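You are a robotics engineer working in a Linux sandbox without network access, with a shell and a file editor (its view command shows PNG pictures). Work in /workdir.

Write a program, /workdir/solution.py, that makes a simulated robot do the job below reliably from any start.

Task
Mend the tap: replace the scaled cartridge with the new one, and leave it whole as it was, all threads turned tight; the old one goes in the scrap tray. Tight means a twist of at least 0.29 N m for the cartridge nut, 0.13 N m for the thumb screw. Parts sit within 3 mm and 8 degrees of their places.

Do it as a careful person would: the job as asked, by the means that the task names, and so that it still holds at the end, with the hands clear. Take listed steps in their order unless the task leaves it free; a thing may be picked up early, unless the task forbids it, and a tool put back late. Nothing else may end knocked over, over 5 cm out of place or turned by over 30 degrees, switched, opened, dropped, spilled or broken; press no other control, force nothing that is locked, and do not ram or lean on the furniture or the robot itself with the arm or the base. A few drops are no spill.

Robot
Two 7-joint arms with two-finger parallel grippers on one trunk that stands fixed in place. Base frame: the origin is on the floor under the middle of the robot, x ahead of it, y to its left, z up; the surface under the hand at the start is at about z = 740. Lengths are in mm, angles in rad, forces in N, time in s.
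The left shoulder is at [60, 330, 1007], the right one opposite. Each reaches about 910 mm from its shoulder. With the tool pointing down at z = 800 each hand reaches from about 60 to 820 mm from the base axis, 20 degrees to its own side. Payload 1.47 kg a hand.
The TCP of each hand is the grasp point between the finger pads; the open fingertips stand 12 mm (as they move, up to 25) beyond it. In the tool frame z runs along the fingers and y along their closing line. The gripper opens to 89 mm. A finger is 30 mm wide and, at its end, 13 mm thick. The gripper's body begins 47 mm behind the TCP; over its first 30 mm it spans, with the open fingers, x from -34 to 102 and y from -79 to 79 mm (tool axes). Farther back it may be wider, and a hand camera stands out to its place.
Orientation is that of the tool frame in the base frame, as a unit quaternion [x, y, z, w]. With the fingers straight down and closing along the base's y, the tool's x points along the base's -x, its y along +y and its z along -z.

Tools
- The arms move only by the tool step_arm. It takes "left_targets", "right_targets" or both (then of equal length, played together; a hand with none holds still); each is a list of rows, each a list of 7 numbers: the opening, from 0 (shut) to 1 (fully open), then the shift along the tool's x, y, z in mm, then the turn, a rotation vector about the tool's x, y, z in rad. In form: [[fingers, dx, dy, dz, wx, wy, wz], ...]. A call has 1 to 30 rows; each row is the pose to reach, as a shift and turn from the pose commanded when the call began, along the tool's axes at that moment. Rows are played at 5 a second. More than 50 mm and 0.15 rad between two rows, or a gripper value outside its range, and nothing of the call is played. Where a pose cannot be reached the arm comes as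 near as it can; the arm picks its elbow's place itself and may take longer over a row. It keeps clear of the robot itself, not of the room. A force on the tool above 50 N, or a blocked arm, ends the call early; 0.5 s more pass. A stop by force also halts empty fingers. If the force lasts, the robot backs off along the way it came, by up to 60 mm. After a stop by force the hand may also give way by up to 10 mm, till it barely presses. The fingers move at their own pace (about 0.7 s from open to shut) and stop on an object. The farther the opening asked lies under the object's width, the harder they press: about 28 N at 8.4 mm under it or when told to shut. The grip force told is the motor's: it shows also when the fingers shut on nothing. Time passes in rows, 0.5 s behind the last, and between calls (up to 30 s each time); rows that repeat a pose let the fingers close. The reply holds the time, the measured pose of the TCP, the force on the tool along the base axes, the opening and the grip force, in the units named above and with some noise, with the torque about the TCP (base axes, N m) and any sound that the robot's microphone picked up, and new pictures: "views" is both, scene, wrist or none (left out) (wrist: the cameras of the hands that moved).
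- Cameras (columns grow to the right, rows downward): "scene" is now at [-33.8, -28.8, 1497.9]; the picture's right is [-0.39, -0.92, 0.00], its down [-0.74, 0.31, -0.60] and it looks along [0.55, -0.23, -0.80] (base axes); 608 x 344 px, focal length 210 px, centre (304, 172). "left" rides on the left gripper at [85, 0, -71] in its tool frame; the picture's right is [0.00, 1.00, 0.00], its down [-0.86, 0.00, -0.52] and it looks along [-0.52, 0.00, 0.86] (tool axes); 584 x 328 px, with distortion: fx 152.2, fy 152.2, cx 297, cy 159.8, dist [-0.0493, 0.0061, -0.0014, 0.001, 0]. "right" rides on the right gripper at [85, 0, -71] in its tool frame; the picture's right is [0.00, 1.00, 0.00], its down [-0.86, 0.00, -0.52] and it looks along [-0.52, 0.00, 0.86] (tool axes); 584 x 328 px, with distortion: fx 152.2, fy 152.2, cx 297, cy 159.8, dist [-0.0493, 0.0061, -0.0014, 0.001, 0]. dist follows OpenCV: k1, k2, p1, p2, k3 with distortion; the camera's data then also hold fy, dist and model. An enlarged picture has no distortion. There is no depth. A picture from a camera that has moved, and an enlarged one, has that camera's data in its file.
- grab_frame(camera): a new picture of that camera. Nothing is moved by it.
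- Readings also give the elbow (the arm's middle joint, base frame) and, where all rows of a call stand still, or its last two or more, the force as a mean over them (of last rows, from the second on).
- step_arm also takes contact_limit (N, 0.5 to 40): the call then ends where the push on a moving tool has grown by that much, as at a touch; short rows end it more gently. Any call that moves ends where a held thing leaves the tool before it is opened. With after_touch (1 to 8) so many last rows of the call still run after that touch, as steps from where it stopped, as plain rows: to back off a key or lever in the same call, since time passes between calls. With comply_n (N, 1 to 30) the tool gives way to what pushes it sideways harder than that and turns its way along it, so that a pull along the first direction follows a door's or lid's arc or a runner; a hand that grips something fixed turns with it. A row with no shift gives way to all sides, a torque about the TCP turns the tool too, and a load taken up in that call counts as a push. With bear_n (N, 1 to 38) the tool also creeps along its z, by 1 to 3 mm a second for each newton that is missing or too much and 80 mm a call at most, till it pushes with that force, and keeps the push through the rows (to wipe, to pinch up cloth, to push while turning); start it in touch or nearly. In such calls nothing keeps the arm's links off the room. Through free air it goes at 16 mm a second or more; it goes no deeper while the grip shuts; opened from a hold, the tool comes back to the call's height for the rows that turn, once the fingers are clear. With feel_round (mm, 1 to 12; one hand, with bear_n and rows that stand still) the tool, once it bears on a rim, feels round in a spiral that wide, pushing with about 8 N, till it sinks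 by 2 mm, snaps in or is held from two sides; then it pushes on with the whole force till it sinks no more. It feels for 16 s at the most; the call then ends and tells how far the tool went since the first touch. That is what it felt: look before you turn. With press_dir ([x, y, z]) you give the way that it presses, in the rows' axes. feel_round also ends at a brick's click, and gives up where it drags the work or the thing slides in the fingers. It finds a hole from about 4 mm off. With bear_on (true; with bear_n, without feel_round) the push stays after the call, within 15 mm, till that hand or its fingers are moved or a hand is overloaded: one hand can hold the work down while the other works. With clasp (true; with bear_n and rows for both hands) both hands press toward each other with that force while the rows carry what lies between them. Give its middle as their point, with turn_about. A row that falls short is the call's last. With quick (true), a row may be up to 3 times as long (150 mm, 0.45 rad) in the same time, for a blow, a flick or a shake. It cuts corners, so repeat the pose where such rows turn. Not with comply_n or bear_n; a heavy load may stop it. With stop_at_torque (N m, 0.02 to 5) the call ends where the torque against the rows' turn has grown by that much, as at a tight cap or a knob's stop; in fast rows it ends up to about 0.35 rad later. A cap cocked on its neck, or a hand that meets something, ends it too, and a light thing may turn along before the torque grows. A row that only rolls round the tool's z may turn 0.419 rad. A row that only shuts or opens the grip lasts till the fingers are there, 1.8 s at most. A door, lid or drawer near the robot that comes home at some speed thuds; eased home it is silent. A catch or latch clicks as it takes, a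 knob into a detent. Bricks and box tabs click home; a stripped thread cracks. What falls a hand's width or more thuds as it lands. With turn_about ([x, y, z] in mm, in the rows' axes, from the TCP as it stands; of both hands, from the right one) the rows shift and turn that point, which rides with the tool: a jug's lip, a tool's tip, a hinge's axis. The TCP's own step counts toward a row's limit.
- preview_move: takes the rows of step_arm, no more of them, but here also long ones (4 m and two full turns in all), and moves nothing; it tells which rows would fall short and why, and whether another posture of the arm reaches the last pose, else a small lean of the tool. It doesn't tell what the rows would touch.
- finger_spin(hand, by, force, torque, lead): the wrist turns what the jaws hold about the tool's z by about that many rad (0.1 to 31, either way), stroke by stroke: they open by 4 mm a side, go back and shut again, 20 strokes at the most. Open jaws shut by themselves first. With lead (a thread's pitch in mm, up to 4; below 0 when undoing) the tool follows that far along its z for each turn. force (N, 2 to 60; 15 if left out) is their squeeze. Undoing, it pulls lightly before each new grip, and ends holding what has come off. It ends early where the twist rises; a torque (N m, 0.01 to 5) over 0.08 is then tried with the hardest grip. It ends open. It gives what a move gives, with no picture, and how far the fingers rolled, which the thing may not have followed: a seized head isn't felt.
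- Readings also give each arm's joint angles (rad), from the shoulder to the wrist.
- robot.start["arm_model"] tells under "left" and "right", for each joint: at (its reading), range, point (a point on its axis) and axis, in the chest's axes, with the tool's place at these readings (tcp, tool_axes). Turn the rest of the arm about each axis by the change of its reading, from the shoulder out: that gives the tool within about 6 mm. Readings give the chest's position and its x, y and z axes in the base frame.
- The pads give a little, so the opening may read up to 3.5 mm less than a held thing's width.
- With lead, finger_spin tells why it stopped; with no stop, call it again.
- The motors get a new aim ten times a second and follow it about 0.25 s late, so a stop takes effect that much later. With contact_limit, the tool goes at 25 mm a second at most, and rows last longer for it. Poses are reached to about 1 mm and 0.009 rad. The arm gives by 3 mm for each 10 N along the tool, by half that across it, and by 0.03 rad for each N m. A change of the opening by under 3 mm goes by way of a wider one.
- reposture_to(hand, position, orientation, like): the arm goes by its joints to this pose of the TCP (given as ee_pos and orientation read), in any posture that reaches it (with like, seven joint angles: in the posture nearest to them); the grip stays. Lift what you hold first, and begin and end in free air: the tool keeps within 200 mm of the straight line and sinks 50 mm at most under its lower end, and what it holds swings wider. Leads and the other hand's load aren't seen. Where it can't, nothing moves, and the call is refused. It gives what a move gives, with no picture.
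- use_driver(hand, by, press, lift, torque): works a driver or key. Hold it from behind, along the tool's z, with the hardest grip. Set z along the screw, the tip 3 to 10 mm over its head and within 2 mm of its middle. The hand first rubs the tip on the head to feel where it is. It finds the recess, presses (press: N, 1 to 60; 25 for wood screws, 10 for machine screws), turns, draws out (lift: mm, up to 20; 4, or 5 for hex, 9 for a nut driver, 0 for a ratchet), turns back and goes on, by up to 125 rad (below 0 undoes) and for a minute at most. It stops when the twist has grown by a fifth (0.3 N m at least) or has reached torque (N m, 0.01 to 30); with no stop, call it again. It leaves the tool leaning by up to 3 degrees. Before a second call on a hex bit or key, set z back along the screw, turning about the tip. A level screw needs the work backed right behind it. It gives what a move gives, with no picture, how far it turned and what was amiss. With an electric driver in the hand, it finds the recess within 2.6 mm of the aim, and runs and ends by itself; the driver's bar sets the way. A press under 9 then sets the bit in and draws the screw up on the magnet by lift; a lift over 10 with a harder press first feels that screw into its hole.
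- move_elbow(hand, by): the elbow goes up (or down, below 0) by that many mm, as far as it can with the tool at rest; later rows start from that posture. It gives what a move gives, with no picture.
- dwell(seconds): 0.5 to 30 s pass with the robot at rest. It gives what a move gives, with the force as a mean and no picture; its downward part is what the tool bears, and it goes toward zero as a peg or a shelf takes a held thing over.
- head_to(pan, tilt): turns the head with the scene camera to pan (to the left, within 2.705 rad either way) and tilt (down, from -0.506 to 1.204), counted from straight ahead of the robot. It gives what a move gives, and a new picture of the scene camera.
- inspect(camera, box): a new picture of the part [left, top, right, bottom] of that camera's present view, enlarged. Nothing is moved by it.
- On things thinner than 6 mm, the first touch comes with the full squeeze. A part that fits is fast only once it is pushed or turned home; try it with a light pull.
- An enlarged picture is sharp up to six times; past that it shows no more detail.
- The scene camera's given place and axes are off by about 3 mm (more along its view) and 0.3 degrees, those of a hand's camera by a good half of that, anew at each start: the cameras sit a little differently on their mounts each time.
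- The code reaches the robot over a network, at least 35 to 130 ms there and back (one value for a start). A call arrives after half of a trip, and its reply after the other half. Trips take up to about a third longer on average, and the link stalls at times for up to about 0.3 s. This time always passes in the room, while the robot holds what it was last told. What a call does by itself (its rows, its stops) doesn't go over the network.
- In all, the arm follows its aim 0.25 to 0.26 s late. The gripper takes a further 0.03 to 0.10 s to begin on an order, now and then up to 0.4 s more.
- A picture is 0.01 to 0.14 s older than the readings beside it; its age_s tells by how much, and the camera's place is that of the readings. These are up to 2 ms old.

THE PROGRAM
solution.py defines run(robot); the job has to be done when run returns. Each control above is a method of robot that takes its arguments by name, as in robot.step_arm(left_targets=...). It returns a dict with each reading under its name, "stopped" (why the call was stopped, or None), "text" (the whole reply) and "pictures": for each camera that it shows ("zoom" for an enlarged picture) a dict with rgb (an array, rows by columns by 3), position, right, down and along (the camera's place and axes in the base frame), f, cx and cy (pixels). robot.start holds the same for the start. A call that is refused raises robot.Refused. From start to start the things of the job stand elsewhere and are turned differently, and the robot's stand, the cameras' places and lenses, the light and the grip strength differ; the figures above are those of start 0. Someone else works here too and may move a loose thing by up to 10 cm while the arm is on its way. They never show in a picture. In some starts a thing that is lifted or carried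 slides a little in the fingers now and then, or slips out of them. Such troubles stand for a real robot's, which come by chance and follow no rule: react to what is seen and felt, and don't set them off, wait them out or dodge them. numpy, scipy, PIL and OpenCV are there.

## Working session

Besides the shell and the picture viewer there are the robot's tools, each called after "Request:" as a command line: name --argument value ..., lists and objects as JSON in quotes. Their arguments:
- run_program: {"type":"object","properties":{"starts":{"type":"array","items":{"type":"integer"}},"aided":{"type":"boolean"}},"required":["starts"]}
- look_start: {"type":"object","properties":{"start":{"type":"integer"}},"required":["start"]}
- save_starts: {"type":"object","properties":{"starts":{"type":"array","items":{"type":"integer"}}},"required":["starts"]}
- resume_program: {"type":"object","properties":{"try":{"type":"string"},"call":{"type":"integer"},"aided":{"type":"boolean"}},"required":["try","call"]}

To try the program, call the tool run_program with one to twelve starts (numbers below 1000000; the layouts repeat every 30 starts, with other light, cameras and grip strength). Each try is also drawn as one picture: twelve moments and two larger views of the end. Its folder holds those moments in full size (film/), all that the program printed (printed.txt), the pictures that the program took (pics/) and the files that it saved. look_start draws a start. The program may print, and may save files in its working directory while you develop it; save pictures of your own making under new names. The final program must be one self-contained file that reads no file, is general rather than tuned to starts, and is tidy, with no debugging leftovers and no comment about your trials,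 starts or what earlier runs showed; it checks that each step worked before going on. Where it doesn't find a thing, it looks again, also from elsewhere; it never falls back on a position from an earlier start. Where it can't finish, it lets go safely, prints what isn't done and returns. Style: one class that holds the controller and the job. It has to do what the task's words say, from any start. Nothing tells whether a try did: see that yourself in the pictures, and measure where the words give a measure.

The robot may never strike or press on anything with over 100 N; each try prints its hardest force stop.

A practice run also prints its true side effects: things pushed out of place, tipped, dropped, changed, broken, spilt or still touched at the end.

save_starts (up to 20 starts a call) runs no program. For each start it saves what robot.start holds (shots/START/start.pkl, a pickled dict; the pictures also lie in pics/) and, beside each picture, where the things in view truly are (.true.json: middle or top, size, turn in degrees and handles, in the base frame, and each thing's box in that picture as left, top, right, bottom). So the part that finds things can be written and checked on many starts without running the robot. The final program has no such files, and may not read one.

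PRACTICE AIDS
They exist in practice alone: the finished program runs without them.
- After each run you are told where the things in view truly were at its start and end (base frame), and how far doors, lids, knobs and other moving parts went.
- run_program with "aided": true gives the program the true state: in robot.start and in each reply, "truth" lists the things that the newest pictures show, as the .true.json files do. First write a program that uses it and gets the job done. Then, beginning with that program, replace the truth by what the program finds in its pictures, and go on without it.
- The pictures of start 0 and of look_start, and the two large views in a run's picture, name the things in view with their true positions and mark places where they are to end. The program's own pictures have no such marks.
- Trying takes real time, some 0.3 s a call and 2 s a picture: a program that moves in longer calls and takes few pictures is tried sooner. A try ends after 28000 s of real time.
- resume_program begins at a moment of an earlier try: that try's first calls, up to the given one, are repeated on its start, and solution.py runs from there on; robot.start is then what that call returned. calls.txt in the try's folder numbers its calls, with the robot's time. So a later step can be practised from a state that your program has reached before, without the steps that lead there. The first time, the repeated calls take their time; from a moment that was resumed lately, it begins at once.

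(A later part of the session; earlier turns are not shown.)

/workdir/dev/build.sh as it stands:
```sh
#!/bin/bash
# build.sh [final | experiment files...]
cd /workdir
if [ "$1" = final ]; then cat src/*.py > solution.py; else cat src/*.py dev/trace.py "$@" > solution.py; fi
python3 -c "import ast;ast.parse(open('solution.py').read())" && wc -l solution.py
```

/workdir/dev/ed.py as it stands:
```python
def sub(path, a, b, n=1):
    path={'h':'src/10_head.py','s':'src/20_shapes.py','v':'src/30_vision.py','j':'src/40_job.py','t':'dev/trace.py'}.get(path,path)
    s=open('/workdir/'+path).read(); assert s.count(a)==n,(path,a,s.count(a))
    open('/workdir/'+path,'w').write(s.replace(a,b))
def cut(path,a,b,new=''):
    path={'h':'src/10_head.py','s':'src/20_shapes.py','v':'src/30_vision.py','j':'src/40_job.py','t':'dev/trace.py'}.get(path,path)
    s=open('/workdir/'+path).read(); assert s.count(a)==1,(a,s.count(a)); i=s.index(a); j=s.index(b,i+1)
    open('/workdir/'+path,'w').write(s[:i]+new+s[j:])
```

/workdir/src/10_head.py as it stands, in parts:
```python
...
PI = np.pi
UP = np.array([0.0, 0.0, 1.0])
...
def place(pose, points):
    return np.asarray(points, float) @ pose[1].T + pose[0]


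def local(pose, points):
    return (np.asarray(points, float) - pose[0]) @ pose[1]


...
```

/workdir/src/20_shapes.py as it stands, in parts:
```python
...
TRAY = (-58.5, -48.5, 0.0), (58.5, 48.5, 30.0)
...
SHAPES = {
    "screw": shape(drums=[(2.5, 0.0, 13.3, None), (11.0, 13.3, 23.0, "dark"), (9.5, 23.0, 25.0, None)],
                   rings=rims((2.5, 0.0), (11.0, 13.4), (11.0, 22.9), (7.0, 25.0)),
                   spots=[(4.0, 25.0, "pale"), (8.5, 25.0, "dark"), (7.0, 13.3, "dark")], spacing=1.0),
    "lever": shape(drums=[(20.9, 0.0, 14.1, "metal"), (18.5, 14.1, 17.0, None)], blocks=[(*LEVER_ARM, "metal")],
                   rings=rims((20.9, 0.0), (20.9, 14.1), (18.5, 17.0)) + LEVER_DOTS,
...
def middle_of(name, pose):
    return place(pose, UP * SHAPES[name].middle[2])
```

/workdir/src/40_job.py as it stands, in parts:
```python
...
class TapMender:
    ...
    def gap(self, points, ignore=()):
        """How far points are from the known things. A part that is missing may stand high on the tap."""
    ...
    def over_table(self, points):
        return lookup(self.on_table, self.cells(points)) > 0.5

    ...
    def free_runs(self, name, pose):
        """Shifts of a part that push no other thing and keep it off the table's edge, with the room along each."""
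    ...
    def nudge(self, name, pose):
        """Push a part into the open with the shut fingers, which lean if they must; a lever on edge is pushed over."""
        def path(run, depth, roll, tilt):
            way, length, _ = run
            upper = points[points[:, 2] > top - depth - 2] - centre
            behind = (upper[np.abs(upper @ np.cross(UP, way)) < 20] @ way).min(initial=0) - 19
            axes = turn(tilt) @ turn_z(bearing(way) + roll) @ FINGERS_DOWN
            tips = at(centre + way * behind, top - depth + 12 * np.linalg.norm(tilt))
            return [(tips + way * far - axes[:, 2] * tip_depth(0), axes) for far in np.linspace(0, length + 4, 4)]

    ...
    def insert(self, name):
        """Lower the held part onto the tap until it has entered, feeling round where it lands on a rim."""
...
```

```bash
cd /workdir && sed -n 620,1207p src/40_job.py
```

```text
        slid, slid_score = spot([view], solid, poses, shifts, (2, 0.6, 3, 0.01, 0.1, spin), others, tool[1], count=6)
        if slid_score > score + 0.11:
            pose, score = slid, slid_score
        self.grasp = chain(inverse(tool), pose)
        return score

    # ------------------------------------------------------------ handling

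    def slant_for(self, name, grasp):
        """How a part's axis is to lean when it is put down: upright if the hand can lean that far, else lying.
        A lever that was upside down is stood on the tip of its arm, past the point where it falls upright."""
        angle = angle_in(grasp)
        if angle < (STEEPEST if self.hand == "left" else 0.7):
            return 0.0
        if angle > PI / 2 + STEEPEST:
            return PI
        return angle - 1.3 if name == "lever" else PI / 2

    def grips_on_axis(self, name, pose):
        """Tool poses along the axis of a standing part; at a keyed part, those that the wrist can bring to its seat."""
        data, seat = PARTS[name], self.seat(name)
        if data.angles:
            roll_at_seat = bearing(-seat[1][:, 0]) - self.middle_yaw(seat[0])
            angles = [angle for angle in data.angles if abs(wrap(roll_at_seat + angle)) < ROLL_LIMIT]
        else:
            angles = np.add(ALL_ROUND, bearing(local(pose, pose[0] - level(self.aims[self.hand][5]))))
        return [chain(pose, (UP * (data.tips + higher + tip_depth(data.width)), turn_z(angle) @ FACING))
                for higher in (0, 3, 6) for angle in angles]

    def grips_across(self, name, pose, tilt, directions, end=None):
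        """Tool poses at a part's waist, or at an end, that lean toward one of the directions; first those with
        which the part is best put down."""
        def tool(direction, x, depth):
            axes = turn_z(direction) @ turn_y(tilt) @ FACING
            return place(pose, end or UP * data.waist) - axes @ [x, 0, tip_depth(data.width) - depth], axes

        def merit(entry):
            grasp = chain(inverse(tool(directions[0], *entry)), pose)
            return min(15 - abs(entry[0]), entry[1]) - overhang(name, grasp, self.slant_for(name, grasp))

        data = PARTS[name]
        entries = [(0, 9), (0, 6)] if end else sorted(PAD_POINTS, key=merit, reverse=True)
        return [tool(direction, *entry) for entry in entries for direction in directions]

    def ways_to_grip(self, name, pose):
        """Lists of tool poses that hold a part, the best first. The left hand takes one that doesn't stand with
        a lean toward its top, so that it can be stood up. The later lists serve to get a part out of a tight place."""
        flat = not 0.45 < lean(pose) < 2.8
        if name == "lever" and abs(pose[1][2, 1]) > 0.35:
            return
        if flat:
            directions = [bearing(-pose[1][:, 0])] if name == "lever" else list(np.arange(12) * PI / 6)
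        else:
            directions = [bearing(pose[1][:, 2])]
        either_way = directions if len(directions) > 1 else [directions[0], directions[0] + PI]
        if lean(pose) < 0.45:
            yield self.grips_on_axis(name, pose)
        elif self.hand == "left" and name != "old":
            yield self.grips_across(name, pose, 0.6, directions) + self.grips_across(name, pose, 0.48, directions)
        if lean(pose) >= 0.45:
            yield self.grips_across(name, pose, 0.0, either_way)
        ends = PARTS[name].ends if name == "lever" or not flat else ()
        yield [tool for end in ends for tool in self.grips_across(name, pose, 0.0, either_way, end)]
        yield self.grips_across(name, pose, 0.6, either_way)
        yield [tool for end in ends for tool in self.grips_across(name, pose, 0.35, either_way, end)]

    def grip_for(self, name, pose):
        """The best pose of the tool at a part that leaves the fingers room, and how much wider they may open."""
        width = PARTS[name].width
        for tools in self.ways_to_grip(name, pose):
            tools = [tool for tool in tools if self.reaches(tool)]
            for margin, play in ((2.5, 16), (1.2, 16), (1.2, 8), (-0.5, 6)):
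                shut = 0.0 if self.on_tap(pose[0]) else margin
                for tool in tools:
                    if all(self.clearance((place(tool, -UP * back), tool[1]), width + gap, (name,)) > least
                           for back, gap, least in ((0, 0, shut), (0, play, margin), (25, play, margin))):
                        return tool, play
        return None, None

    def free_runs(self, name, pose):
        """Shifts of a part that push no other thing and keep it off the table's edge, with the room along each."""
        points, centre = place(pose, SHAPES[name].points) + UP * 3, middle_of(name, pose)
        least, fars = min(self.gap(points, (name,)), 0) - 2.5, np.arange(4, 45, 8)
        for way in map(level, np.arange(24) * PI / 12):
            rooms = np.array([min(self.gap(points + way * far, (name,)), 25) for far in fars])
            free = np.cumprod((rooms > least) & self.over_table(centre + way * (fars[:, None] + 25))).sum()
            if free > 1:
                yield way, fars[free - 1], rooms[:free].sum() / 2 + rooms[free - 1] / 2

    def nudge(self, name, pose):
        """Push a part into the open with the shut fingers, which lean if they must; a lever on edge is pushed over."""
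        def path(run, depth, roll, tilt):
            way, length, _ = run
            upper = points[points[:, 2] > top - depth - 2] - centre
            behind = (upper[np.abs(upper @ np.cross(UP, way)) < 20] @ way).min(initial=0) - 19
            axes = turn(tilt) @ turn_z(bearing(way) + roll) @ FINGERS_DOWN
            tips = at(centre + way * behind, top - depth + 12 * np.linalg.norm(tilt))
            return [(tips + way * far - axes[:, 2] * tip_depth(0), axes) for far in np.linspace(0, length + 4, 4)]

        def merit(choice):
            (way, length, room), depth = choice[:2]
            if not all(self.reaches(tool) and self.clearance(tool, 0, (name,)) > 1 for tool in path(*choice)):
                return -np.inf
            far_out = max(apart(centre + way * length, self.shoulders[self.hand]) - 630, 0)
            return room + length / 4 + depth - far_out + 80 * on_edge * way @ pose[1][:, 2] + self.dice.uniform(0, 12)

        points, centre = place(pose, SHAPES[name].points), place(pose, UP * PARTS[name].waist)
        top, on_edge = points[:, 2].max(), name == "lever" and 0.45 < lean(pose) < 2.7
        runs, (choice, score) = list(self.free_runs(name, pose)), (None, -np.inf)
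        for tilts in ([np.zeros(3)], [0.6 * level(angle) for angle in np.arange(6) * PI / 3]):
            if score < 50:
                choices = product(runs, (13, 8.5, 5), np.arange(4) * PI / 2, tilts)
                choice, score = best_of([(choice, score), *((other, merit(other)) for other in choices)])
        if choice:
            start, *_, end = path(*choice)
            self.travel((place(start, -UP * 20), start[1]), 0)
            if not self.move(start, stride=5, contact_limit=3):
                self.move(end, stride=3, contact_limit=6)
                self.poses[name] = pose[0] + 0.9 * at(self.tool()[0] - start[0], 0), pose[1]
            self.draw_back(45)

    def make_room(self, name, pose):
        """Move away the loose part that is nearest to the fingers; if none is near, push the part into the open."""
        gaps = {other: distance_to(SHAPES[other], local(its, [middle_of(name, pose)]))[0]
                for other, its in self.poses.items()
                if other in ("lever", "dome", "nut", "new") and other != name and not self.on_tap(its[0])}
        for other in sorted(gaps, key=gaps.get):
            if gaps[other] < 85 and self.grip_for(other, self.poses[other])[0]:
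                self.take(other, self.locate(other))
                return self.park()
        self.nudge(name, pose)

    def pick_up(self, name, pose):
        data = PARTS[name]
        tool, play = self.grip_for(name, pose)
        self.misses += 1
        if tool is None or (self.misses > 2 and not self.on_tap(pose[0])):
            self.misses = 0
            (self.nudge if tool else self.make_room)(name, pose)
            raise RuntimeError(f"the fingers had no room at the {data.label}")
        inner = local(tool, place(pose, np.concatenate([SHAPES[name].points, SHAPES[name].skin])))
        top, narrowest = inner[np.abs(inner[:, 0]) < 20, 2].min(), np.ptp(inner[np.abs(inner[:, 0]) < 13, 1])
        self.travel((place(tool, -UP * (tip_depth(data.width) - top + 8)), tool[1]), data.width + play)
        if self.move(tool, stride=5, contact_limit=5):
            self.shift(up=2.5)
        grasp = chain(inverse(self.tool()), pose)
        self.grip(0)
        if not min(data.width, narrowest) - 5 < self.reading("width") < data.width + 4.5:
            raise RuntimeError(f"the fingers did not close on the {data.label}")
        self.hold(name, grasp)
        start = raised(pose_of(self.aims[self.hand]), 3)
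        end = None if self.on_tap(pose[0]) else self.way_out(start)
        if end:
            self.move(start)
            self.move(end, stride=5, contact_limit=8)

    def hold(self, name, grasp):
        """Note a part as held; the fingers have centred it and set its axis square to their closing line."""
        centre = middle_of(name, grasp) * [1, 0, 1]
        axis = grasp[1][:, 2] * [1, 0, 1]
        axes = turn(np.cross(grasp[1][:, 2], axis / np.linalg.norm(axis))) @ grasp[1]
        self.held, self.grasp = name, (centre - axes[:, 2] * SHAPES[name].middle[2], axes)
        self.girth = self.reading("width")
        self.poses.pop(name, None)
        self.fallen.discard(name)
        self.misses = 0

    def way_out(self, tool):
        """Where something overhangs the held part: the nearest level shift of the tool from which it can go up."""
        def clear(shifts):
            return all(self.clearance((tool[0] + shift, tool[1])) > least for shift in shifts)

        least, rise = min(self.clearance(tool), 2) - 1, UP * np.arange(0, 80, 8)[:, None]
        if clear(rise):
            return None
        shifts = (level(angle) * far for far in (16, 28, 40, 55, 70) for angle in np.arange(12) * PI / 6)
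        return next(((tool[0] + shift, tool[1]) for shift in shifts
                     if clear(np.linspace(0, 1, 8)[:, None] * shift) and clear(0.85 * shift + rise)), None)

    def clear_over(self, tool, least):
        """The lowest pose straight over this one, by least or more, at which the hand and its part are clear."""
        poses = [raised(tool, height) for height in np.arange(least, 95, 2.0)]
        return next((pose for pose in poses if self.clearance(pose) > 8), poses[-1])

    def lift(self):
        if self.move(self.clear_over(pose_of(self.aims[self.hand]), 15), stride=6, contact_limit=35):
            raise RuntimeError(f"the {PARTS[self.held].label} is stuck")

    def let_go(self):
        """Open the fingers and draw back; the part stays where it is."""
        name, tool = self.held, self.tool()
        pose = self.poses[name] = chain(tool, self.grasp)
        self.held = None
        self.move((tool[0] + UP * 0.3, pose_of(self.aims[self.hand])[1]))
        self.grip(PARTS[name].width + 14)
        self.draw_back(tip_depth(PARTS[name].width) - local(tool, place(pose, SHAPES[name].points))[:, 2].min() + 8)

    def draw_back(self, distance):
        tool = pose_of(self.aims[self.hand])
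        self.move(self.within_reach((place(tool, -UP * distance), tool[1]), tool[0][2]), stride=20)

    def hand_pose(self, point, yaw, slant=0.0):
        return raised(tool_at_rest(self.held, self.grasp, point, yaw, slant), overhang(self.held, self.grasp, slant))

    def yaw_at(self, point, slant, hover, margin, ignore=(), regrip=False):
        """A yaw with which the hand can rest its part on a point, if need be to grip it anew, or None.
        A hand that leans steeply does so to the side, where the wrist is far from its limits."""
        middle = self.middle_yaw(point)
        steep = abs(angle_in(self.grasp) - slant) > 0.4
        yaws = sorted(middle + np.linspace(-2.6, 2.6, 15), key=lambda yaw: abs(yaw - self.aims[self.hand][5]))
        for yaw in middle + np.array(ASIDE) if steep else yaws:
            tool = raised(self.hand_pose(point, yaw, slant), hover)
            if (self.reaches(tool) and not (steep and self.stretch(tool) < 300)
                    and self.clearance(tool, PARTS[self.held].width + 14, ignore) > margin
                    and (not regrip or self.could_regrip(resting(self.held, point, tool[1] @ self.grasp[1])))):
                return yaw
        return None

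    def could_regrip(self, pose):
        """Whether the hand would get its best grip on the held part if that lay so, or a little turned."""
        origin, axes = raised(next(self.ways_to_grip(self.held, pose))[0], 20)
        tools = [(origin, turn_z(angle) @ axes) for angle in (-0.4, 0, 0.4)]
        opening = PARTS[self.held].width + 16
        return all(self.reaches(tool) and self.clearance(tool, opening, empty=True) > 8 for tool in tools)

    def free_spots(self, name):
        """Points on the bare mat with room for a part and the fingers; first those near the tap, but away from
        a fallen part."""
        bare = self.mat.astype(np.uint8)
        for solid, pose in self.things("leaflet"):
            cv2.fillConvexPoly(bare, cv2.convexHull(self.cells(place(pose, solid.extremes)).astype(np.int32)), 0)
        room = cv2.distanceTransform(np.pad(bare, 1), cv2.DIST_L2, 5)[1:-1:5, 1:-1:5].ravel() * CELL
        points, need = self.grid[::5, ::5].reshape(-1, 3), 52
        owner = self.shoulders["right" if name == "old" else "left"]
        offsets = points - self.poses["body"][0]
        cost = (np.linalg.norm(offsets, axis=1) + 3 * np.maximum(70 - room, 0)
                + 2 * np.maximum(-170 - offsets[:, 0], 0) + 4 * np.maximum(offsets[:, 0], 0))
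        for other in self.fallen & set(self.poses):
            cost += 8 * np.maximum(220 - np.linalg.norm(points - self.poses[other][0], axis=1), 0)
        return [points[i] for i in np.argsort(cost) if room[i] > need and 250 < apart(points[i], owner) < 690]

    def is_bare(self, points):
        """Whether the mat shows at these points, as far as they are in sight."""
        view = self.look(points.mean(0), 90)
        points = points[in_sight(view, points, self.things() + self.held_thing())]
        return len(points) < 10 or lookup(colour_map(view, "green"), project(view, points)).mean() > 0.8

    def set_down(self, point, yaw, slant=0.0):
        self.travel(raised(self.hand_pose(point, yaw, slant), 22))
        self.in_hand()
        tool = self.hand_pose(point, yaw, slant)
        self.move(raised(tool, 12), stride=10, contact_limit=4)
        self.move(raised(tool, -30), stride=3, contact_limit=2.5)
        name = self.held
        self.let_go()
        axes = self.poses[name][1] @ turn_y(0.1 * (name == "lever"))
< truncated lines 257-279 >
...w, slant)
        raise RuntimeError(f"there is no free place for the {PARTS[self.held].label}")

    def find_tray(self):
        self.last_seen["tray"] = self.poses.get("tray", self.poses["body"])[0]
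        pose = next(self.search("tray"), None)
        if pose is None:
            raise RuntimeError("the scrap tray was not found")
        self.poses["tray"] = pose

    def put_in_tray(self, slant):
        def aim():
            middle, shoulder = place(self.poses["tray"], UP * 4), self.shoulders[self.hand]
            return middle + level(bearing(shoulder - middle)) * np.clip(apart(shoulder, middle) - 680, 0, 22)

        for _ in range(3):
            yaws = (self.yaw_at(aim(), slant, 10, 4, ignore) for ignore in ((), ("tray",)))
            yaw = next((yaw for yaw in yaws if yaw is not None), None)
            if yaw is None:
                raise RuntimeError("the scrap tray is out of reach")
            self.travel(raised(self.hand_pose(aim(), yaw, slant), 55))
            view = self.look(aim(), 110)
            pose = spot([view], SHAPES["tray"], [self.poses["tray"]], level_shifts(24, 3), (10, 10, 0, 0, 0, 0.2),
                        self.held_thing())[0]
            if colour_share(view, SHAPES["tray"], pose, self.held_thing()) > 0.8:
                self.poses["tray"] = pose
                return self.set_down(aim(), yaw, slant)
            self.find_tray()
        raise RuntimeError("the scrap tray does not show where it was seen")

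    def lower_into(self, tool, entry, force):
        """Lower the held part along a vertical to a pose of the tool. Gives how far short of it the tool stopped."""
        if not self.move(raised(tool, entry + 2.5), stride=5, contact_limit=force):
            self.move(raised(tool, -4), stride=3, contact_limit=force)
        return self.tool()[0][2] - tool[0][2]

    def fit_socket(self, view, guess):
        return spot([view], SHAPES["socket"], [guess], level_shifts(14, 1), (3, 3, 0.2, 0, 0, 0),
                    self.things("socket", "screw"))

    def find_socket(self):
        """Find the kit board, and the screw's socket at one of its ends."""
        for board in self.search("board"):
            self.poses["board"] = board
            guesses = [(place(spun(board, angle), SOCKET_ON_BOARD), np.eye(3)) for angle in (0, PI)]
            pose, score = best_of(self.fit_socket(self.look(guess[0], 40), guess) for guess in guesses)
            if score > SURE:
                self.poses["socket"] = pose
                return
        raise RuntimeError("the socket for the thumb screw was not found")

    def socket_in_place(self):
        """Measure the socket from close by. Where the held screw hides it, only the touch can tell."""
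        socket = self.poses["socket"]
        view = self.look(socket[0] + UP * 12, 30)
        pose, score = self.fit_socket(view, socket)
        if score > CONVINCING:
            self.poses["socket"] = pose
        shown = in_sight(view, place(socket, SHAPES["socket"].points), self.held_thing()).mean()
        return score > CONVINCING or shown < 0.6

    def put_in_socket(self):
        """Stand the screw in its socket, and let go only when it has sunk in."""
        for attempt in range(12):
            yaw = self.yaw_at(self.poses["socket"][0] + UP * SCREW_IN_SOCKET, 0.0, 7, 2, ("socket",))
            if yaw is None:
                raise RuntimeError("there is no room for the hand at the socket")
            self.travel(raised(self.hand_pose(self.poses["socket"][0], yaw), 32))
            if not self.socket_in_place():
                self.find_socket()
                continue
            self.in_hand()
            aside = level(2.4 * attempt) * 0.45 * np.sqrt(attempt)
            point = self.poses["socket"][0] + UP * SCREW_IN_SOCKET
            if self.lower_into(self.hand_pose(point + aside, yaw), 13, 3) < 7.5:
                self.let_go()
                self.poses["screw"] = point, np.eye(3)
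                return
            self.shift(up=18, stride=10)
        raise RuntimeError("the thumb screw did not go into its socket")

    def take(self, name, pose):
        if self.on_tap(pose[0]) and PARTS[name].pitch and lean(pose) < 0.1:
            self.unscrew(name, pose[0][2] - self.seat(name)[0][2])
        else:
            self.pick_up(name, pose)
        self.lift()

    # ------------------------------------------------------------ threads

    def take_thread(self, name, height, way):
        """Shut the fingers on a threaded part with the wrist wound back; gives the stroke that it has that way."""
        data = PARTS[name]
        centre = place(self.seat(name), UP * (max(height, 0) + data.tips + tip_depth(data.width)))
        if apart(self.tool()[0], centre) > 4 or self.tool()[0][2] > centre[2] + 8:
            above = at(centre, self.seat(name)[0][2] + SHAPES[name].points[:, 2].max() + height + 32)
            self.travel((above, turn_z(self.middle_yaw(centre) - way * 2.4) @ FINGERS_DOWN), data.width + 12)
            if self.move((centre, pose_of(self.aims[self.hand])[1]), stride=5, contact_limit=5):
                raise RuntimeError(f"something is in the way at the {data.label}")
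        else:
            self.grip(data.width + 10)
        start = self.aims[self.hand]
        wound = np.r_[centre, 0, 0, start[5] - way * ROLL_LIMIT - self.reading("joint angles")[6]]
        self.play([np.r_[wound[:5], start[5]]] + between(np.r_[wound[:5], start[5]], wound, 40))
        self.grip(0)
        if abs(self.reading("width") - data.width + 1) > 4:
            raise RuntimeError(f"the fingers did not close on the {data.label}")
        return way * ROLL_LIMIT - self.reading("joint angles")[6]

    def unscrew(self, name, height):
        """Turn a part out, stroke by stroke. Once it is loose, a light pull takes it off where its thread ends."""
        data = PARTS[name]
        for _ in range(12):
            stroke = self.take_thread(name, height, 1)
            grasp = chain(inverse(self.tool()), raised(self.seat(name), height))
            rise, low = data.pitch * stroke / (2 * PI), self.aims[self.hand][2]
            if height > 0.5:
                self.shift(up=2.5)
            self.shift(up=low + rise + 2.5 - self.aims[self.hand][2], roll=stroke, hold=2)
            if self.reading("mean force")[2] > -2.5:
                self.shift(up=3, hold=2)
                if self.reading("mean force")[2] > -2.5:
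                    return self.hold(name, grasp)
            rise = min(rise, max(data.loose - height, 0))
            self.shift(up=low + rise - self.aims[self.hand][2])
            height += rise
        raise RuntimeError(f"the {data.label} does not come off")

    def pull_tight(self, name, height):
        """Turn on in small steps and measure the twist; tells whether it has got well over what counts as tight."""
        tight, twists = PARTS[name].tight, []
        self.take_thread(name, height, -1)
        for _ in range(20):
            self.shift(roll=-0.05)
            twists.append(self.reading("moment")[2])
            if sum(twist > 1.5 * tight + 0.04 for twist in twists) >= 3:
                return True
        return sorted(twists)[-3] > tight + 0.09 or np.mean(twists[-12:]) > tight + 0.025

    def screw_home(self, name):
        data = PARTS[name]
        height = data.loose
        for count in range(11):
            stroke = self.take_thread(name, height, -1)
            yaw = self.aims[self.hand][5]
            stopped = self.shift(roll=stroke, bear_n=4, stop_at_torque=0.12 + 0.45 * data.tight)
            height = max(height + data.pitch * (self.aims[self.hand][5] - yaw) / (2 * PI), 0)
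            self.shift(up=self.tool()[0][2] - self.aims[self.hand][2])
            if (stopped or count > 5) and self.pull_tight(name, height):
                self.grip(data.width + 14)
                return self.draw_back(25)
        raise RuntimeError(f"the {data.label} does not come tight")

    # ------------------------------------------------------------ the steps

    def prepare(self):
        """Make sure of the tray, the socket and the new cartridge before the tap is opened."""
        if "tray" not in self.poses:
            self.find_tray()
        if "socket" not in self.poses:
            self.find_socket()
        self.set_aside("new")

    def is_parked(self, name, pose):
        x, y, z = local(self.poses["tray"], middle_of(name, pose))
        in_tray = abs(x) < TRAY[1][0] - 5 and abs(y) < TRAY[1][1] - 5 and z < 42
        from_socket = apart(pose[0], self.poses["socket"][0])
        if name == "old":
            return in_tray and not (name in self.fallen and self.grip_for(name, pose)[0])
        if name == "screw":
            return from_socket < 6 and lean(pose) < 0.3
        return lean(pose) < 0.2 and not in_tray and from_socket > 36 and apart(pose[0], self.poses["body"][0]) > 90

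    def set_aside(self, name):
        """Bring a part to its place off the tap, and see it there."""
        for _ in range(7):
            pose = self.locate(name)
            if self.is_parked(name, pose):
                return
            self.take(name, pose)
            self.park()
        raise RuntimeError(f"the {PARTS[name].label} does not stay where it is put")

    def scrap_old(self):
        self.find_tray()
        self.set_aside("old")

    def fetch(self, name):
        """Take a part upright into the left hand, standing it up or passing it over first."""
        for _ in range(7):
            pose = self.locate(name)
            self.take(name, pose)
            on_axis = lean(pose) < 0.45 and angle_in(self.grasp) < 0.25 and np.hypot(*self.grasp[0][:2]) < 8
            if on_axis and self.hand == "left":
                return
            self.park()
        raise RuntimeError(f"the {PARTS[name].label} could not be stood up")

    def insert(self, name):
        """Lower the held part onto the tap until it has entered, feeling round where it lands on a rim."""
        data, seat = PARTS[name], self.seat(name)
        yaw = self.middle_yaw(seat[0]) + (2.4 if data.pitch else -2.2)

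        def home():
            return chain(seat, inverse(self.grasp)) if data.angles else self.hand_pose(seat[0], yaw)

        for attempt in range(4):
            self.travel(self.clear_over(home(), data.entry + 10))
            self.in_hand()
            tool = chain(spun(seat, (0, 0, 0.05, -0.05)[attempt]), inverse(self.grasp)) if data.angles else home()
            short = self.lower_into(tool, data.entry, 5)
            if short > data.loose + 2.8:
                self.shift(hold=2, bear_n=8, feel_round=2 + attempt)
                short = self.tool()[0][2] - tool[0][2]
            if -3.3 < short < data.loose + 2.8:
                return
            self.lift()
        raise RuntimeError(f"the {data.label} does not go on")

    def sits(self, name):
        """Look whether a part sits home on the tap, straight and turned right; in doubt, from a second side too.
        The lever's arm may sag until the screw holds it."""
        data, seat, views = PARTS[name], self.seat(name), []
        dips, tilt, play = ((0, 0.07), 0.04, 4.0) if name == "lever" else ((0,), 0.02, 2.2)
        while len(views) < 2:
            views.append(self.look_at(name, seat, bearing(-seat[1][:, 0]) if data.angles else None, shun=views))
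            pose, score = spot(views, SHAPES[name], [(seat[0], seat[1] @ turn_y(dip)) for dip in dips],
                               np.arange(-2, data.entry + 4, 0.7)[:, None] * UP, (0.4, 0.4, 3, tilt, tilt, 0.1),
                               self.things(name), count=5)
            self.poses[name] = pose
            turned = abs(turn_of(pose[1] @ seat[1].T)[2]) if data.angles else 0
            if score > CONVINCING and abs(pose[0][2] - seat[0][2]) < play and lean(pose) < 0.12 and turned < 0.11:
                return True
        return False

    def put_on(self, name):
        data = PARTS[name]
        self.watch_tap()
        self.fetch(name)
        self.insert(name)
        if name == "dome":
            self.shift(hold=6, bear_n=24)
        self.let_go()
        if data.pitch:
            self.screw_home(name)
        if not self.sits(name):
            raise RuntimeError(f"the {data.label} does not sit right")

    def fasten_lever(self):
        """Screw the lever down. If it has been pushed askew, or dragged along by the screw, it is fitted anew."""
        if not self.sits("lever"):
            self.set_aside("screw")
            self.put_on("lever")
        self.put_on("screw")
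        self.watch_tap()
        if not self.sits("lever"):
            raise RuntimeError("the lever is askew under the screw")

    def lay_aside(self):
        """Rest the held part on the mat just as it is held."""
        for point in self.free_spots(self.held)[:1]:
            self.set_down(point, self.middle_yaw(point), angle_in(self.grasp))

    def touch_down(self):
        self.shift(up=self.table - self.tool()[0][2], stride=5, contact_limit=3)

    def make_safe(self):
        """After a failed step: put down what is held, or what the fingers have caught instead, and draw back."""
        for actions in ((self.lift, self.park), (self.lift, self.lay_aside)):
            with suppress(*self.troubles):
                for action in actions if self.held else ():
                    action()
        with suppress(*self.troubles):
            self.shift(hold=2)
            if self.openings[self.hand] == 0 and self.reading("width") > 3:
                self.touch_down()
            if self.held:
                self.let_go()
        with suppress(*self.troubles):
            self.held = None
            self.grip(max(self.reading("width") + 14, 30))
            self.draw_back(40)

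    def work(self):
        steps = [("survey the table", self.survey, ()), ("check the new cartridge", self.prepare, ())]
        steps += [(f"take off the {PARTS[name].label}", self.set_aside, (name,))
                  for name in ("screw", "lever", "dome", "nut")]
        steps += [("put the old cartridge in the scrap tray", self.scrap_old, ())]
        steps += [(f"fit the {PARTS[name].label}", self.put_on, (name,)) for name in ("new", "nut", "dome", "lever")]
        steps += [("fasten the lever with the thumb screw", self.fasten_lever, ())]
        for index, (title, step, arguments) in enumerate(steps):
            for _ in range(12):
                try:
                    for name in self.missing():
                        self.locate(name)
                    step(*arguments)
                    break
                except self.troubles as trouble:
                    print(f"Trying to {title}: {trouble}.")
                    self.make_safe()
            else:
                print("Not done: " + "; ".join(title for title, _, _ in steps[index:]) + ".")
                break
        else:
            print("The tap is mended.")
        self.stand_by()


def run(robot):
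    TapMender(robot).work()
```

```bash
cd /workdir && cat /tmp/t2.py dev/off.py dev/drop.py dev/drop3.py
```

```text
exec(open('/workdir/dev/off.py').read())
import re,glob,time
class Stop(Exception): pass
for f in sorted(glob.glob('/workdir/runs/03[3-8]_*/log.txt')):
    L=open(f).read().split('\n'); run=f.split('/')[-2]; v=None; seen=0
    for l in L:
        m=re.search(r'\[v(\d+)',l)
        if m: v=int(m[1])
        m=re.search(r'> nudge (.) (\w+) \(\[([^\]]*)\] ln(\S+) x(\S+) z([^)]+)\)',l)
        if m and seen<2:
            seen+=1; name=m[2]; o=np.array(m[3].split(),float)
            job=job_at(run,v)
            c=[P(x) for x in fits(run) if x['name']==name and v in x['views']]
            ln,xb,zb=map(float,m.group(4,5,6))
            z=np.array([np.sin(ln)*np.cos(zb),np.sin(ln)*np.sin(zb),np.cos(ln)])
            best=min((turn(tilt_to(z))@turn_z(a) for a in np.arange(0,2*PI,0.02)),key=lambda R:abs(wrap(bearing(R[:,0])-xb))+0.3*abs(R[2,0]+0.1)*(name=='lever'))
            pose=(o,best); job.poses[name]=pose; out=[]
            def tr(p,*a,**k): out.append(p)
            def mv(p,*a,**k): out.append(p)
            job.travel=tr; job.move=mv; job.draw_back=lambda d:0
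            t0=time.time(); runs=list(job.free_runs(name,pose)); job.nudge(name,pose)
            print(run[4:],l.split()[0],name,(o-job.poses['body'][0]).round(),'ln',ln,'runs',len(runs),'push',(out[2][0]-out[1][0]).round()[:2] if out else None,'tilt %.1f'%(PI-lean(out[1])) if out else '','%.0fs'%(time.time()-t0),flush=True)
exec(open('/workdir/dev/lab.py').read())
exec(open('/workdir/src/40_job.py').read())
import pickle
def job_at(run,n):
    s=int(run.split('start')[1])%30
    R=SimpleNamespace(Refused=KeyError,start=pickle.load(open(f'/workdir/shots/{s}/start.pkl','rb')))
    job=TapMender(R); d=json.load(open(f'/workdir/runs/{run}/v{n:03d}.json')); job.hand=d['hand']
    job.poses={k:(np.array(p),np.array(r)) for k,(p,r) in d['poses'].items()}; job.table=job.poses['body'][0][2]
    job.held=d['held']; job.grasp=d['grasp'] and tuple(np.array(x) for x in d['grasp']); job.mounts[job.hand]=np.array(d['mount'])
    job.state[job.hand+'_ee_pos']=d['tcp']; job.state[job.hand+'_orientation']=d['quat']; job.state[job.hand+'_width']=d['width']
    job.aims[job.hand]=job.stance_for(job.tool())
    tap=job.poses['body'][0]
    job.grid=level_grid(tap[0]+np.arange(-330,261,3),tap[1]+np.arange(-540,721,3),job.table)
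    r=job.grid-tap; job.mat=(r[...,0]>-237)&(r[...,0]<200)&(r[...,1]>-400)&(r[...,1]<540); job.on_table=((r[...,0]>-230)&(r[...,0]<250)).astype(np.float32)
    return job
def view(run,n): return load(f'/workdir/runs/{run}/v{n:03d}')
def fits(run): return [json.loads(l) for l in open(f'/workdir/runs/{run}/fits.jsonl')]
def P(f): return np.array(f['p']),np.array(f['R'])


G.limit = 2100; G.rng = np.random.default_rng(); G.dropped = {}; G.chance = 0.02
_play = TapMender.play
def play(self, stances, **guards):
    if self.held and not guards and len(stances) > 4 and G.dropped.get(self.held, 0) < 1 and self.state["t"] < 1300:
        hit = np.flatnonzero(G.rng.random(min(len(stances), 27)) < G.chance)
        if len(hit):
            k = hit[0]; G.dropped[self.held] = G.dropped.get(self.held, 0) + 1; name = self.held
            batch = (list(stances) + stances[-1:] * 3)[:k + 2]; rows = self.rows(batch)
            for row in rows[k:]: row[0] = (PARTS[name].width + 8) / FULL_OPENING
            self.call("step_arm", **{f"{self.hand}_targets": rows}, views="none"); self.follow(batch[-1], True)
            self.call("dwell", seconds=1.5)
            note(self.robot.grab_frame(camera='scene')); t = G.truth[TRUE[name]]
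            log('DROP', name, 'from', place(self.tool(), self.grasp[0]), 'to', t['centre'], 'tilt', t['tilt'], 'tap', self.poses['body'][0])
            self.openings[self.hand] = 0.001; self.lose_part()
    return _play(self, stances, **guards)
TapMender.play = play

G.chance = 0.012; G.caught = set()
_lift = TapMender.lift
def lift(self):
    name = self.held
    if name in ("nut", "dome", "lever") and self.on_tap(self.tool()[0]) and name not in G.caught and G.rng.random() < {"nut": 0.7}.get(name, 0.25):
        G.caught.add(name); top = self.clear_over(pose_of(self.aims[self.hand]), 15)
        up = G.rng.uniform(8, 20) if name != "dome" else G.rng.uniform(22, 36)
        self.shift(up=up if name != "lever" else up / 2, stride=6); self.held = None
        self.grip(PARTS[name].width + 8); self.shift(up=G.rng.uniform(0, 8) + (10 if name != "dome" else 0)); self.grip(0); self.held = name
        log('CATCH', name, self.reading('width')); print('CATCH', name, self.reading('width'))
        self.move(top, stride=6, contact_limit=35)
    return _lift(self)
TapMender.lift = lift
```

```bash
cd /workdir && cp -r src src_bak7 && python3 - <<'E'
import sys; sys.path.insert(0,'dev')
from ed import *
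cut('j','    def free_runs(self, name, pose):','    def nudge(self, name, pose):','''    def free_runs(self, name, pose):
        """Shifts of a part that push no other thing and keep it off the table's edge, with the room along each.
        The part stays on its own side of the tray's thin walls."""
        def outside_tray(points):
            return (np.abs(local(self.poses["tray"], points))[..., :2] - TRAY[1][:2]).max(axis=-1)

        def room(shift):
            walls = np.sign(outside_tray(centre)) * outside_tray(points[points[:, 2] < self.table + TRAY[1][2]] + shift)
            return min(self.gap(points + shift, (name,)), walls.min(initial=25))

        points, centre = place(pose, SHAPES[name].points) + UP * 3, middle_of(name, pose)
        least, fars = min(room(0), 0) - 2.5, np.arange(4, 45, 8)
        for way in map(level, np.arange(24) * PI / 12):
            rooms = np.array([room(way * far) for far in fars])
            free = np.cumprod((rooms > least) & self.over_table(centre + way * (fars[:, None] + 25))).sum()
            if free > 1:
                yield way, fars[free - 1], rooms[:free].sum() / 2 + rooms[free - 1] / 2

''')
E
grep -n "def best_of" -A4 src/30_vision.py; grep -n "def lookup" -A8 src/30_vision.py; sed -i 's/seen<2/seen<4/' /tmp/t2.py; timeout 560 python3 /tmp/t2.py
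```

```text
293:def best_of(fits):
294-    """Of pairs that end in a score, the one with the highest."""
295-    return max(fits, key=lambda fit: fit[1])
296-
297-
60:def lookup(image, pixels):
61-    grid = pixels.reshape(len(pixels), -1, 2).astype(np.float32)
62-    found = cv2.remap(image, grid, None, cv2.INTER_LINEAR, borderMode=cv2.BORDER_REPLICATE)
63-    return found.reshape(pixels.shape[:-1] + image.shape[2:])
64-
65-
66-def hidden(points, eye, drums, blocks, shrink=0.35):
67-    """Which points a solid hides from the eye."""
68-    result, points = np.zeros(len(points), bool), np.ascontiguousarray(points.T)
start85 518 dome [-192. -178.   25.] ln 1.58 runs 19 push [-12.  46.] tilt 0.0 2s
start85 581 dome [-159. -153.   26.] ln 1.56 runs 24 push [ 46. -12.] tilt 0.0 4s
start87 277 lever [-31. -43.  33.] ln 3.13 runs 24 push [21. 12.] tilt 0.6 10s
start88 270 screw [-229.   47.   10.] ln 1.54 runs 11 push [42. 24.] tilt 0.0 2s
start91 638 new [-3.  4. 92.] ln 0.32 runs 24 push [-42.  24.] tilt 0.6 14s
start91 938 lever [-106.  -32.    2.] ln 0.1 runs 24 push [-46.  12.] tilt 0.6 10s
start91 975 lever [-107.  -14.    1.] ln 0.11 runs 24 push [12. 21.] tilt 0.6 11s
start91 1025 lever [-105.  -14.    2.] ln 0.14 runs 23 push [12. 21.] tilt 0.6 10s
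start92 738 nut [-120.   -8.   -1.] ln 0.0 runs 24 push [ 0. 48.] tilt 0.6 17s
start92 756 nut [-121.   -8.   -0.] ln 0.01 runs 24 push [ 0. 48.] tilt 0.6 17s
start92 771 nut [-121.   -8.    0.] ln 0.01 runs 24 push [ 0. 48.] tilt 0.6 17s
start92 786 nut [-121.   -9.    0.] ln 0.01 runs 24 push [ 0. 48.] tilt 0.6 16s
start93 589 old [ -24. -153.   16.] ln 1.56 runs 11 push [-24.  42.] tilt 0.6 14s
start93 1935 lever [156. -68.  30.] ln 1.7 runs 24 push [-12. -46.] tilt 0.6 10s
start95 252 screw [-68. 179.  26.] ln 1.58 runs 24 push [-34. -34.] tilt 0.0 5s
start95 554 lever [-29. -96.  16.] ln 3.08 runs 17 push [-48.   0.] tilt 0.0 3s
start95 779 lever [ -23. -123.   20.] ln 1.6 runs 24 push [46. 12.] tilt 0.0 7s
start101 280 lever [-104.  -78.   16.] ln 3.1 runs 19 push [-12. -46.] tilt 0.0 4s
start102 218 screw [-108.   39.    0.] ln 0.0 runs 24 push [-46. -12.] tilt 0.0 3s
start102 254 screw [-107.   39.    0.] ln 0.0 runs 24 push [-46.  12.] tilt 0.6 17s
start102 285 screw [-107.   39.    0.] ln 0.01 runs 24 push [-46. -12.] tilt 0.0 3s
start103 372 new [-132.   40.   16.] ln 1.55 runs 17 push [ 46. -12.] tilt 0.0 3s
start103 526 nut [-106.  -29.   21.] ln 3.14 runs 21 push [-24.  42.] tilt 0.6 12s
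start103 692 nut [-106.  -29.   21.] ln 3.14 runs 21 push [-34.  34.] tilt 0.6 11s
start103 732 nut [-105.  -29.   22.] ln 3.12 runs 21 push [-34.  34.] tilt 0.6 10s
start104 322 lever [-13.  94.  22.] ln 2.77 runs 19 push [42. 24.] tilt 0.0 3s
start104 451 lever [-13.  94.  22.] ln 2.73 runs 17 push [42. 24.] tilt 0.0 3s
start104 1244 lever [-12.  91.   1.] ln 0.12 runs 14 push [42. 24.] tilt 0.6 9s
start107 361 lever [-33. -89.  24.] ln 2.49 runs 24 push [-4. 15.] tilt 0.0 4s
start107 410 lever [-31. -89.  24.] ln 2.47 runs 24 push [ 4. 15.] tilt 0.0 4s
start97 403 new [-85. -25.  17.] ln 1.58 runs 17 push [-17.  17.] tilt 0.6 13s
start97 442 new [-85. -25.  17.] ln 1.57 runs 19 push [-17.  17.] tilt 0.6 14s
start97 478 new [-85. -25.  17.] ln 1.57 runs 17 push [-17.  17.] tilt 0.6 12s
start97 515 new [-85. -25.  17.] ln 1.57 runs 17 push [-17.  17.] tilt 0.6 13s
start98 402 new [-39. -87.  18.] ln 1.53 runs 15 push [-48.   0.] tilt 0.0 17s
start98 450 new [-50. -88.  16.] ln 1.55 runs 15 push [-46. -12.] tilt 0.6 15s
start98 499 new [-77. -93.  16.] ln 1.58 runs 11 push [-48.   0.] tilt 0.6 11s
start98 553 new [-87. -94.  18.] ln 1.59 runs 17 push [-48.   0.] tilt 0.6 21s
start110 1244 dome [-21.   7. 133.] ln 2.07 runs 24 push [-46. -12.] tilt 0.0 5s
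start110 1585 dome [-21.   6. 135.] ln 2.07 runs 24 push [-46. -12.] tilt 0.0 6s
start112 756 lever [-20. 140.   2.] ln 0.11 runs 14 push [-42. -24.] tilt 0.0 2s
start113 901 dome [22. 61. 42.] ln 1.57 runs 17 push [-46.  12.] tilt 0.0 3s
start114 501 lever [-103.  105.   18.] ln 1.56 runs 24 push [-24. -42.] tilt 0.0 5s
start116 195 screw [-47. 148.  18.] ln 1.99 runs 16 push [  0. -48.] tilt 0.0 3s
start118 556 lever [ -42. -150.   19.] ln 1.58 runs 24 push [42. 24.] tilt 0.0 5s
start118 592 lever [   1. -133.   19.] ln 1.57 runs 24 push [23. -6.] tilt 0.0 5s
start118 626 lever [  29. -108.   20.] ln 1.58 runs 24 push [ 17. -17.] tilt 0.0 5s
start118 661 lever [ 62. -94.  20.] ln 1.56 runs 24 push [48.  0.] tilt 0.0 5s
start119 234 screw [ 45. 249.  26.] ln 1.63 runs 24 push [46. 12.] tilt 0.0 4s
start119 256 screw [ 45. 249.  25.] ln 1.59 runs 24 push [46. 12.] tilt 0.0 4s
start119 274 screw [ 45. 250.  26.] ln 1.58 runs 24 push [46. 12.] tilt 0.0 4s
start119 291 screw [ 45. 250.  25.] ln 1.61 runs 24 push [46. 12.] tilt 0.6 26s
start120 312 lever [-42. -88.   9.] ln 0.45 runs 24 push [-24. -42.] tilt 0.0 3s
start131 1199 lever [ -30. -102.    1.] ln 0.12 runs 24 push [-46. -12.] tilt 0.0 3s
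start138 862 old [  34. -107.   18.] ln 1.6 runs 24 push [-42. -24.] tilt 0.6 16s
start138 921 old [  12. -122.   17.] ln 1.59 runs 24 push [34. 34.] tilt 0.0 4s
start138 967 old [ 50. -99.  15.] ln 1.54 runs 24 push [-34. -34.] tilt 0.6 13s
start139 221 screw [-69.  95.  11.] ln 1.58 runs 18 push [-42. -24.] tilt 0.0 3s
start139 258 screw [-99.  81.   1.] ln 0.97 runs 24 push [-46. -12.] tilt 0.0 3s
start139 853 old [  23. -146.   20.] ln 1.54 runs 14 push [  0. -48.] tilt 0.6 10s
start139 912 old [  32. -107.   19.] ln 1.53 runs 14 push [-12. -46.] tilt 0.6 7s
```

```bash
cd /workdir && sed -n 275,366p src/40_job.py; sed -n 874,912p src/40_job.py
```

```text
    def unwind(self):
        """Bring the arm back to its middle posture, high over the table, where the upper arm stands upright."""
        shoulder = self.shoulders[self.hand]
        direction = bearing(self.aims[self.hand][:3] - shoulder)
        point = at(shoulder + level(direction) * 430, self.table + 310)
        self.play(self.way_to((point, turn_z(self.middle_yaw(point)) @ FINGERS_DOWN)))
        self.call("move_elbow", hand=self.hand, by=300)
        posture = [-SIDES[self.hand] * direction, 0, 0, 1.85, 0, 1.3, 0]
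        with suppress(self.robot.Refused):
            self.call("reposture_to", hand=self.hand, position=self.reading("ee_pos"),
                      orientation=self.reading("orientation"), like=posture)
        self.follow(self.stance(), True)

    def use(self, hand):
        """Work with this hand from now on; the other one draws back to its own side."""
        if hand != self.hand:
            self.stand_by()
            self.hand = hand

    def stand_by(self):
        side = SIDES[self.hand]
        self.travel((at(self.shoulders[self.hand] + [240, side * 220, 0], self.table + 360),
                     turn_z(side * 1.3) @ FINGERS_DOWN), FULL_OPENING)

    # ------------------------------------------------------------ looking

    def things(self, *but):
        return [(SHAPES[name], pose) for name, pose in self.poses.items() if name not in but]

    def held_thing(self):
        return [(SHAPES[self.held], chain(self.tool(), self.grasp))] if self.held else []

    def picture(self, centre, half):
        """An enlarged view about a pixel of the hand's camera, half as many pixels to each side."""
        lens = self.lenses[self.hand]
        half = np.minimum(half * lens.size / lens.size[1], lens.size / 2)
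        centre = np.clip(centre, half, lens.size - half)
        reply = self.robot.inspect(camera=self.hand, box=[int(x) for x in (*(centre - half), *(centre + half))])
        return make_view(reply["pictures"]["zoom"], self.tool(), self.reading("width"), self.mounts[self.hand],
                         lens.balance)

    def look(self, point, radius):
        lens, point = self.lenses[self.hand], local(self.tool(), point)
        return self.picture(project(lens, point), max(radius / pixel_size(lens, point), 24))

    def overview(self, station):
        hand, position, yaw = station
        self.use(hand)
        self.travel(self.within_reach((position, turn_z(yaw) @ FINGERS_DOWN), self.table + 200),
                    None if self.held else FULL_OPENING)
        lens = self.lenses[hand]
        return self.picture(lens.centre - [0, 0.17 * lens.focal], 0.55 * lens.focal)

    def find_tap(self):
        """Find the tap roughly, by its plate, from above the table. A weak fit needs a second view that agrees."""
        fits = []
        for y in (60, -50, 240, 150):
            station = ("left", np.array([360.0, y, self.table + 410]), 0.0 if y < 200 else 0.4)
            view = self.overview(station)
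            poses = [(np.array([520.0, y - 60, self.table]), turn_z(PI + angle)) for angle in np.arange(-3, 4) * 0.15]
            shifts = level_grid(np.arange(-230, 231, 7), np.arange(-330, 331, 7)).reshape(-1, 3)
            pose, score = spot_standing(view, SHAPES["body"], poses, shifts, count=8)
            confirmed = any(apart(pose[0], other[0]) < 12 and min(score, its) > CONVINCING for other, its in fits)
            if score > 0.5 or confirmed:
                self.poses["body"] = pose
                self.poses.update({name: self.seat(name) for name in PARTS if name != "new"})
                self.stations, self.references = [station], [view]
                return
            fits.append((pose, score))
        raise RuntimeError("the tap was not found")

    def put_tap(self, pose):
        """Give the tap a new pose; the parts on it go along."""
        change = chain(pose, inverse(self.poses["body"]))
        self.poses.update({name: chain(change, its) for name, its in self.poses.items() if self.on_tap(its[0])})
        self.poses["body"], self.table = pose, pose[0][2]

    def watch_tap(self):
        """Look whether the tap still stands where it was measured, and measure it anew if it doesn't."""
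        tap = self.poses["body"]
        self.use("left")
        view = self.overview(("left", tap[0] + UP * 270, self.middle_yaw(tap[0])))
        pose, score = spot_standing(view, SHAPES["body"], [spun(tap, angle) for angle in np.arange(-3, 4) * 0.15],
                                    level_shifts(126, 6), count=4)
        if score > CONVINCING and np.abs(place(pose, BOLTS) - place(tap, BOLTS)).max() > 1.8:
            self.put_tap(pose)
            self.calibrate("left", [(-2.0, 0), (0, 0), (2.0, 0)], (3, 3, 0.01, 0.03), 0.01)

    def seat(self, name):
        return raised(self.poses["body"], PARTS[name].seat)

    def calibrate(self, hand, looks, tap_doubt, mount_doubt):

    def set_down(self, point, yaw, slant=0.0):
        self.travel(raised(self.hand_pose(point, yaw, slant), 22))
        self.in_hand()
        tool = self.hand_pose(point, yaw, slant)
        self.move(raised(tool, 12), stride=10, contact_limit=4)
        self.move(raised(tool, -30), stride=3, contact_limit=2.5)
        name = self.held
        self.let_go()
        axes = self.poses[name][1] @ turn_y(0.1 * (name == "lever"))
        self.poses[name] = resting(name, point, axes)

    def park(self):
        """Put the held part down: the screw in its socket, the old cartridge in the tray, else on the mat."""
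        slant = self.slant_for(self.held, self.grasp)
        if self.held == "screw" and slant == 0 and self.hand == "left":
            self.put_in_socket()
        elif self.held == "old" and self.hand == "right":
            self.put_in_tray(slant)
        else:
            self.put_on_mat(slant)

    def put_on_mat(self, slant):
        tried = []
        for point in self.free_spots(self.held):
            if any(apart(point, other) < 35 for other in tried):
                continue
            tried.append(point)
            yaw = self.yaw_at(point, slant, 14, 10, regrip=slant >= PI / 2 and self.held != "old")
            if yaw is not None:
                self.travel(raised(self.hand_pose(point, yaw, slant), 50))
                if self.is_bare(point + level_shifts(40, 5)):
                    return self.set_down(point, yaw, slant)
        raise RuntimeError(f"there is no free place for the {PARTS[self.held].label}")

    def find_tray(self):
        self.last_seen["tray"] = self.poses.get("tray", self.poses["body"])[0]
        pose = next(self.search("tray"), None)
        if pose is None:
```

```bash
cd /workdir && python3 - <<'E'
import sys; sys.path.insert(0,'dev')
from ed import *
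sub('j','        if choice:\n','        if np.isfinite(score):\n',1)
E
awk 'length>120 {print FILENAME": "FNR}' src/*.py; dev/build.sh dev/drop.py dev/drop3.py
```

```text
2021 solution.py
```

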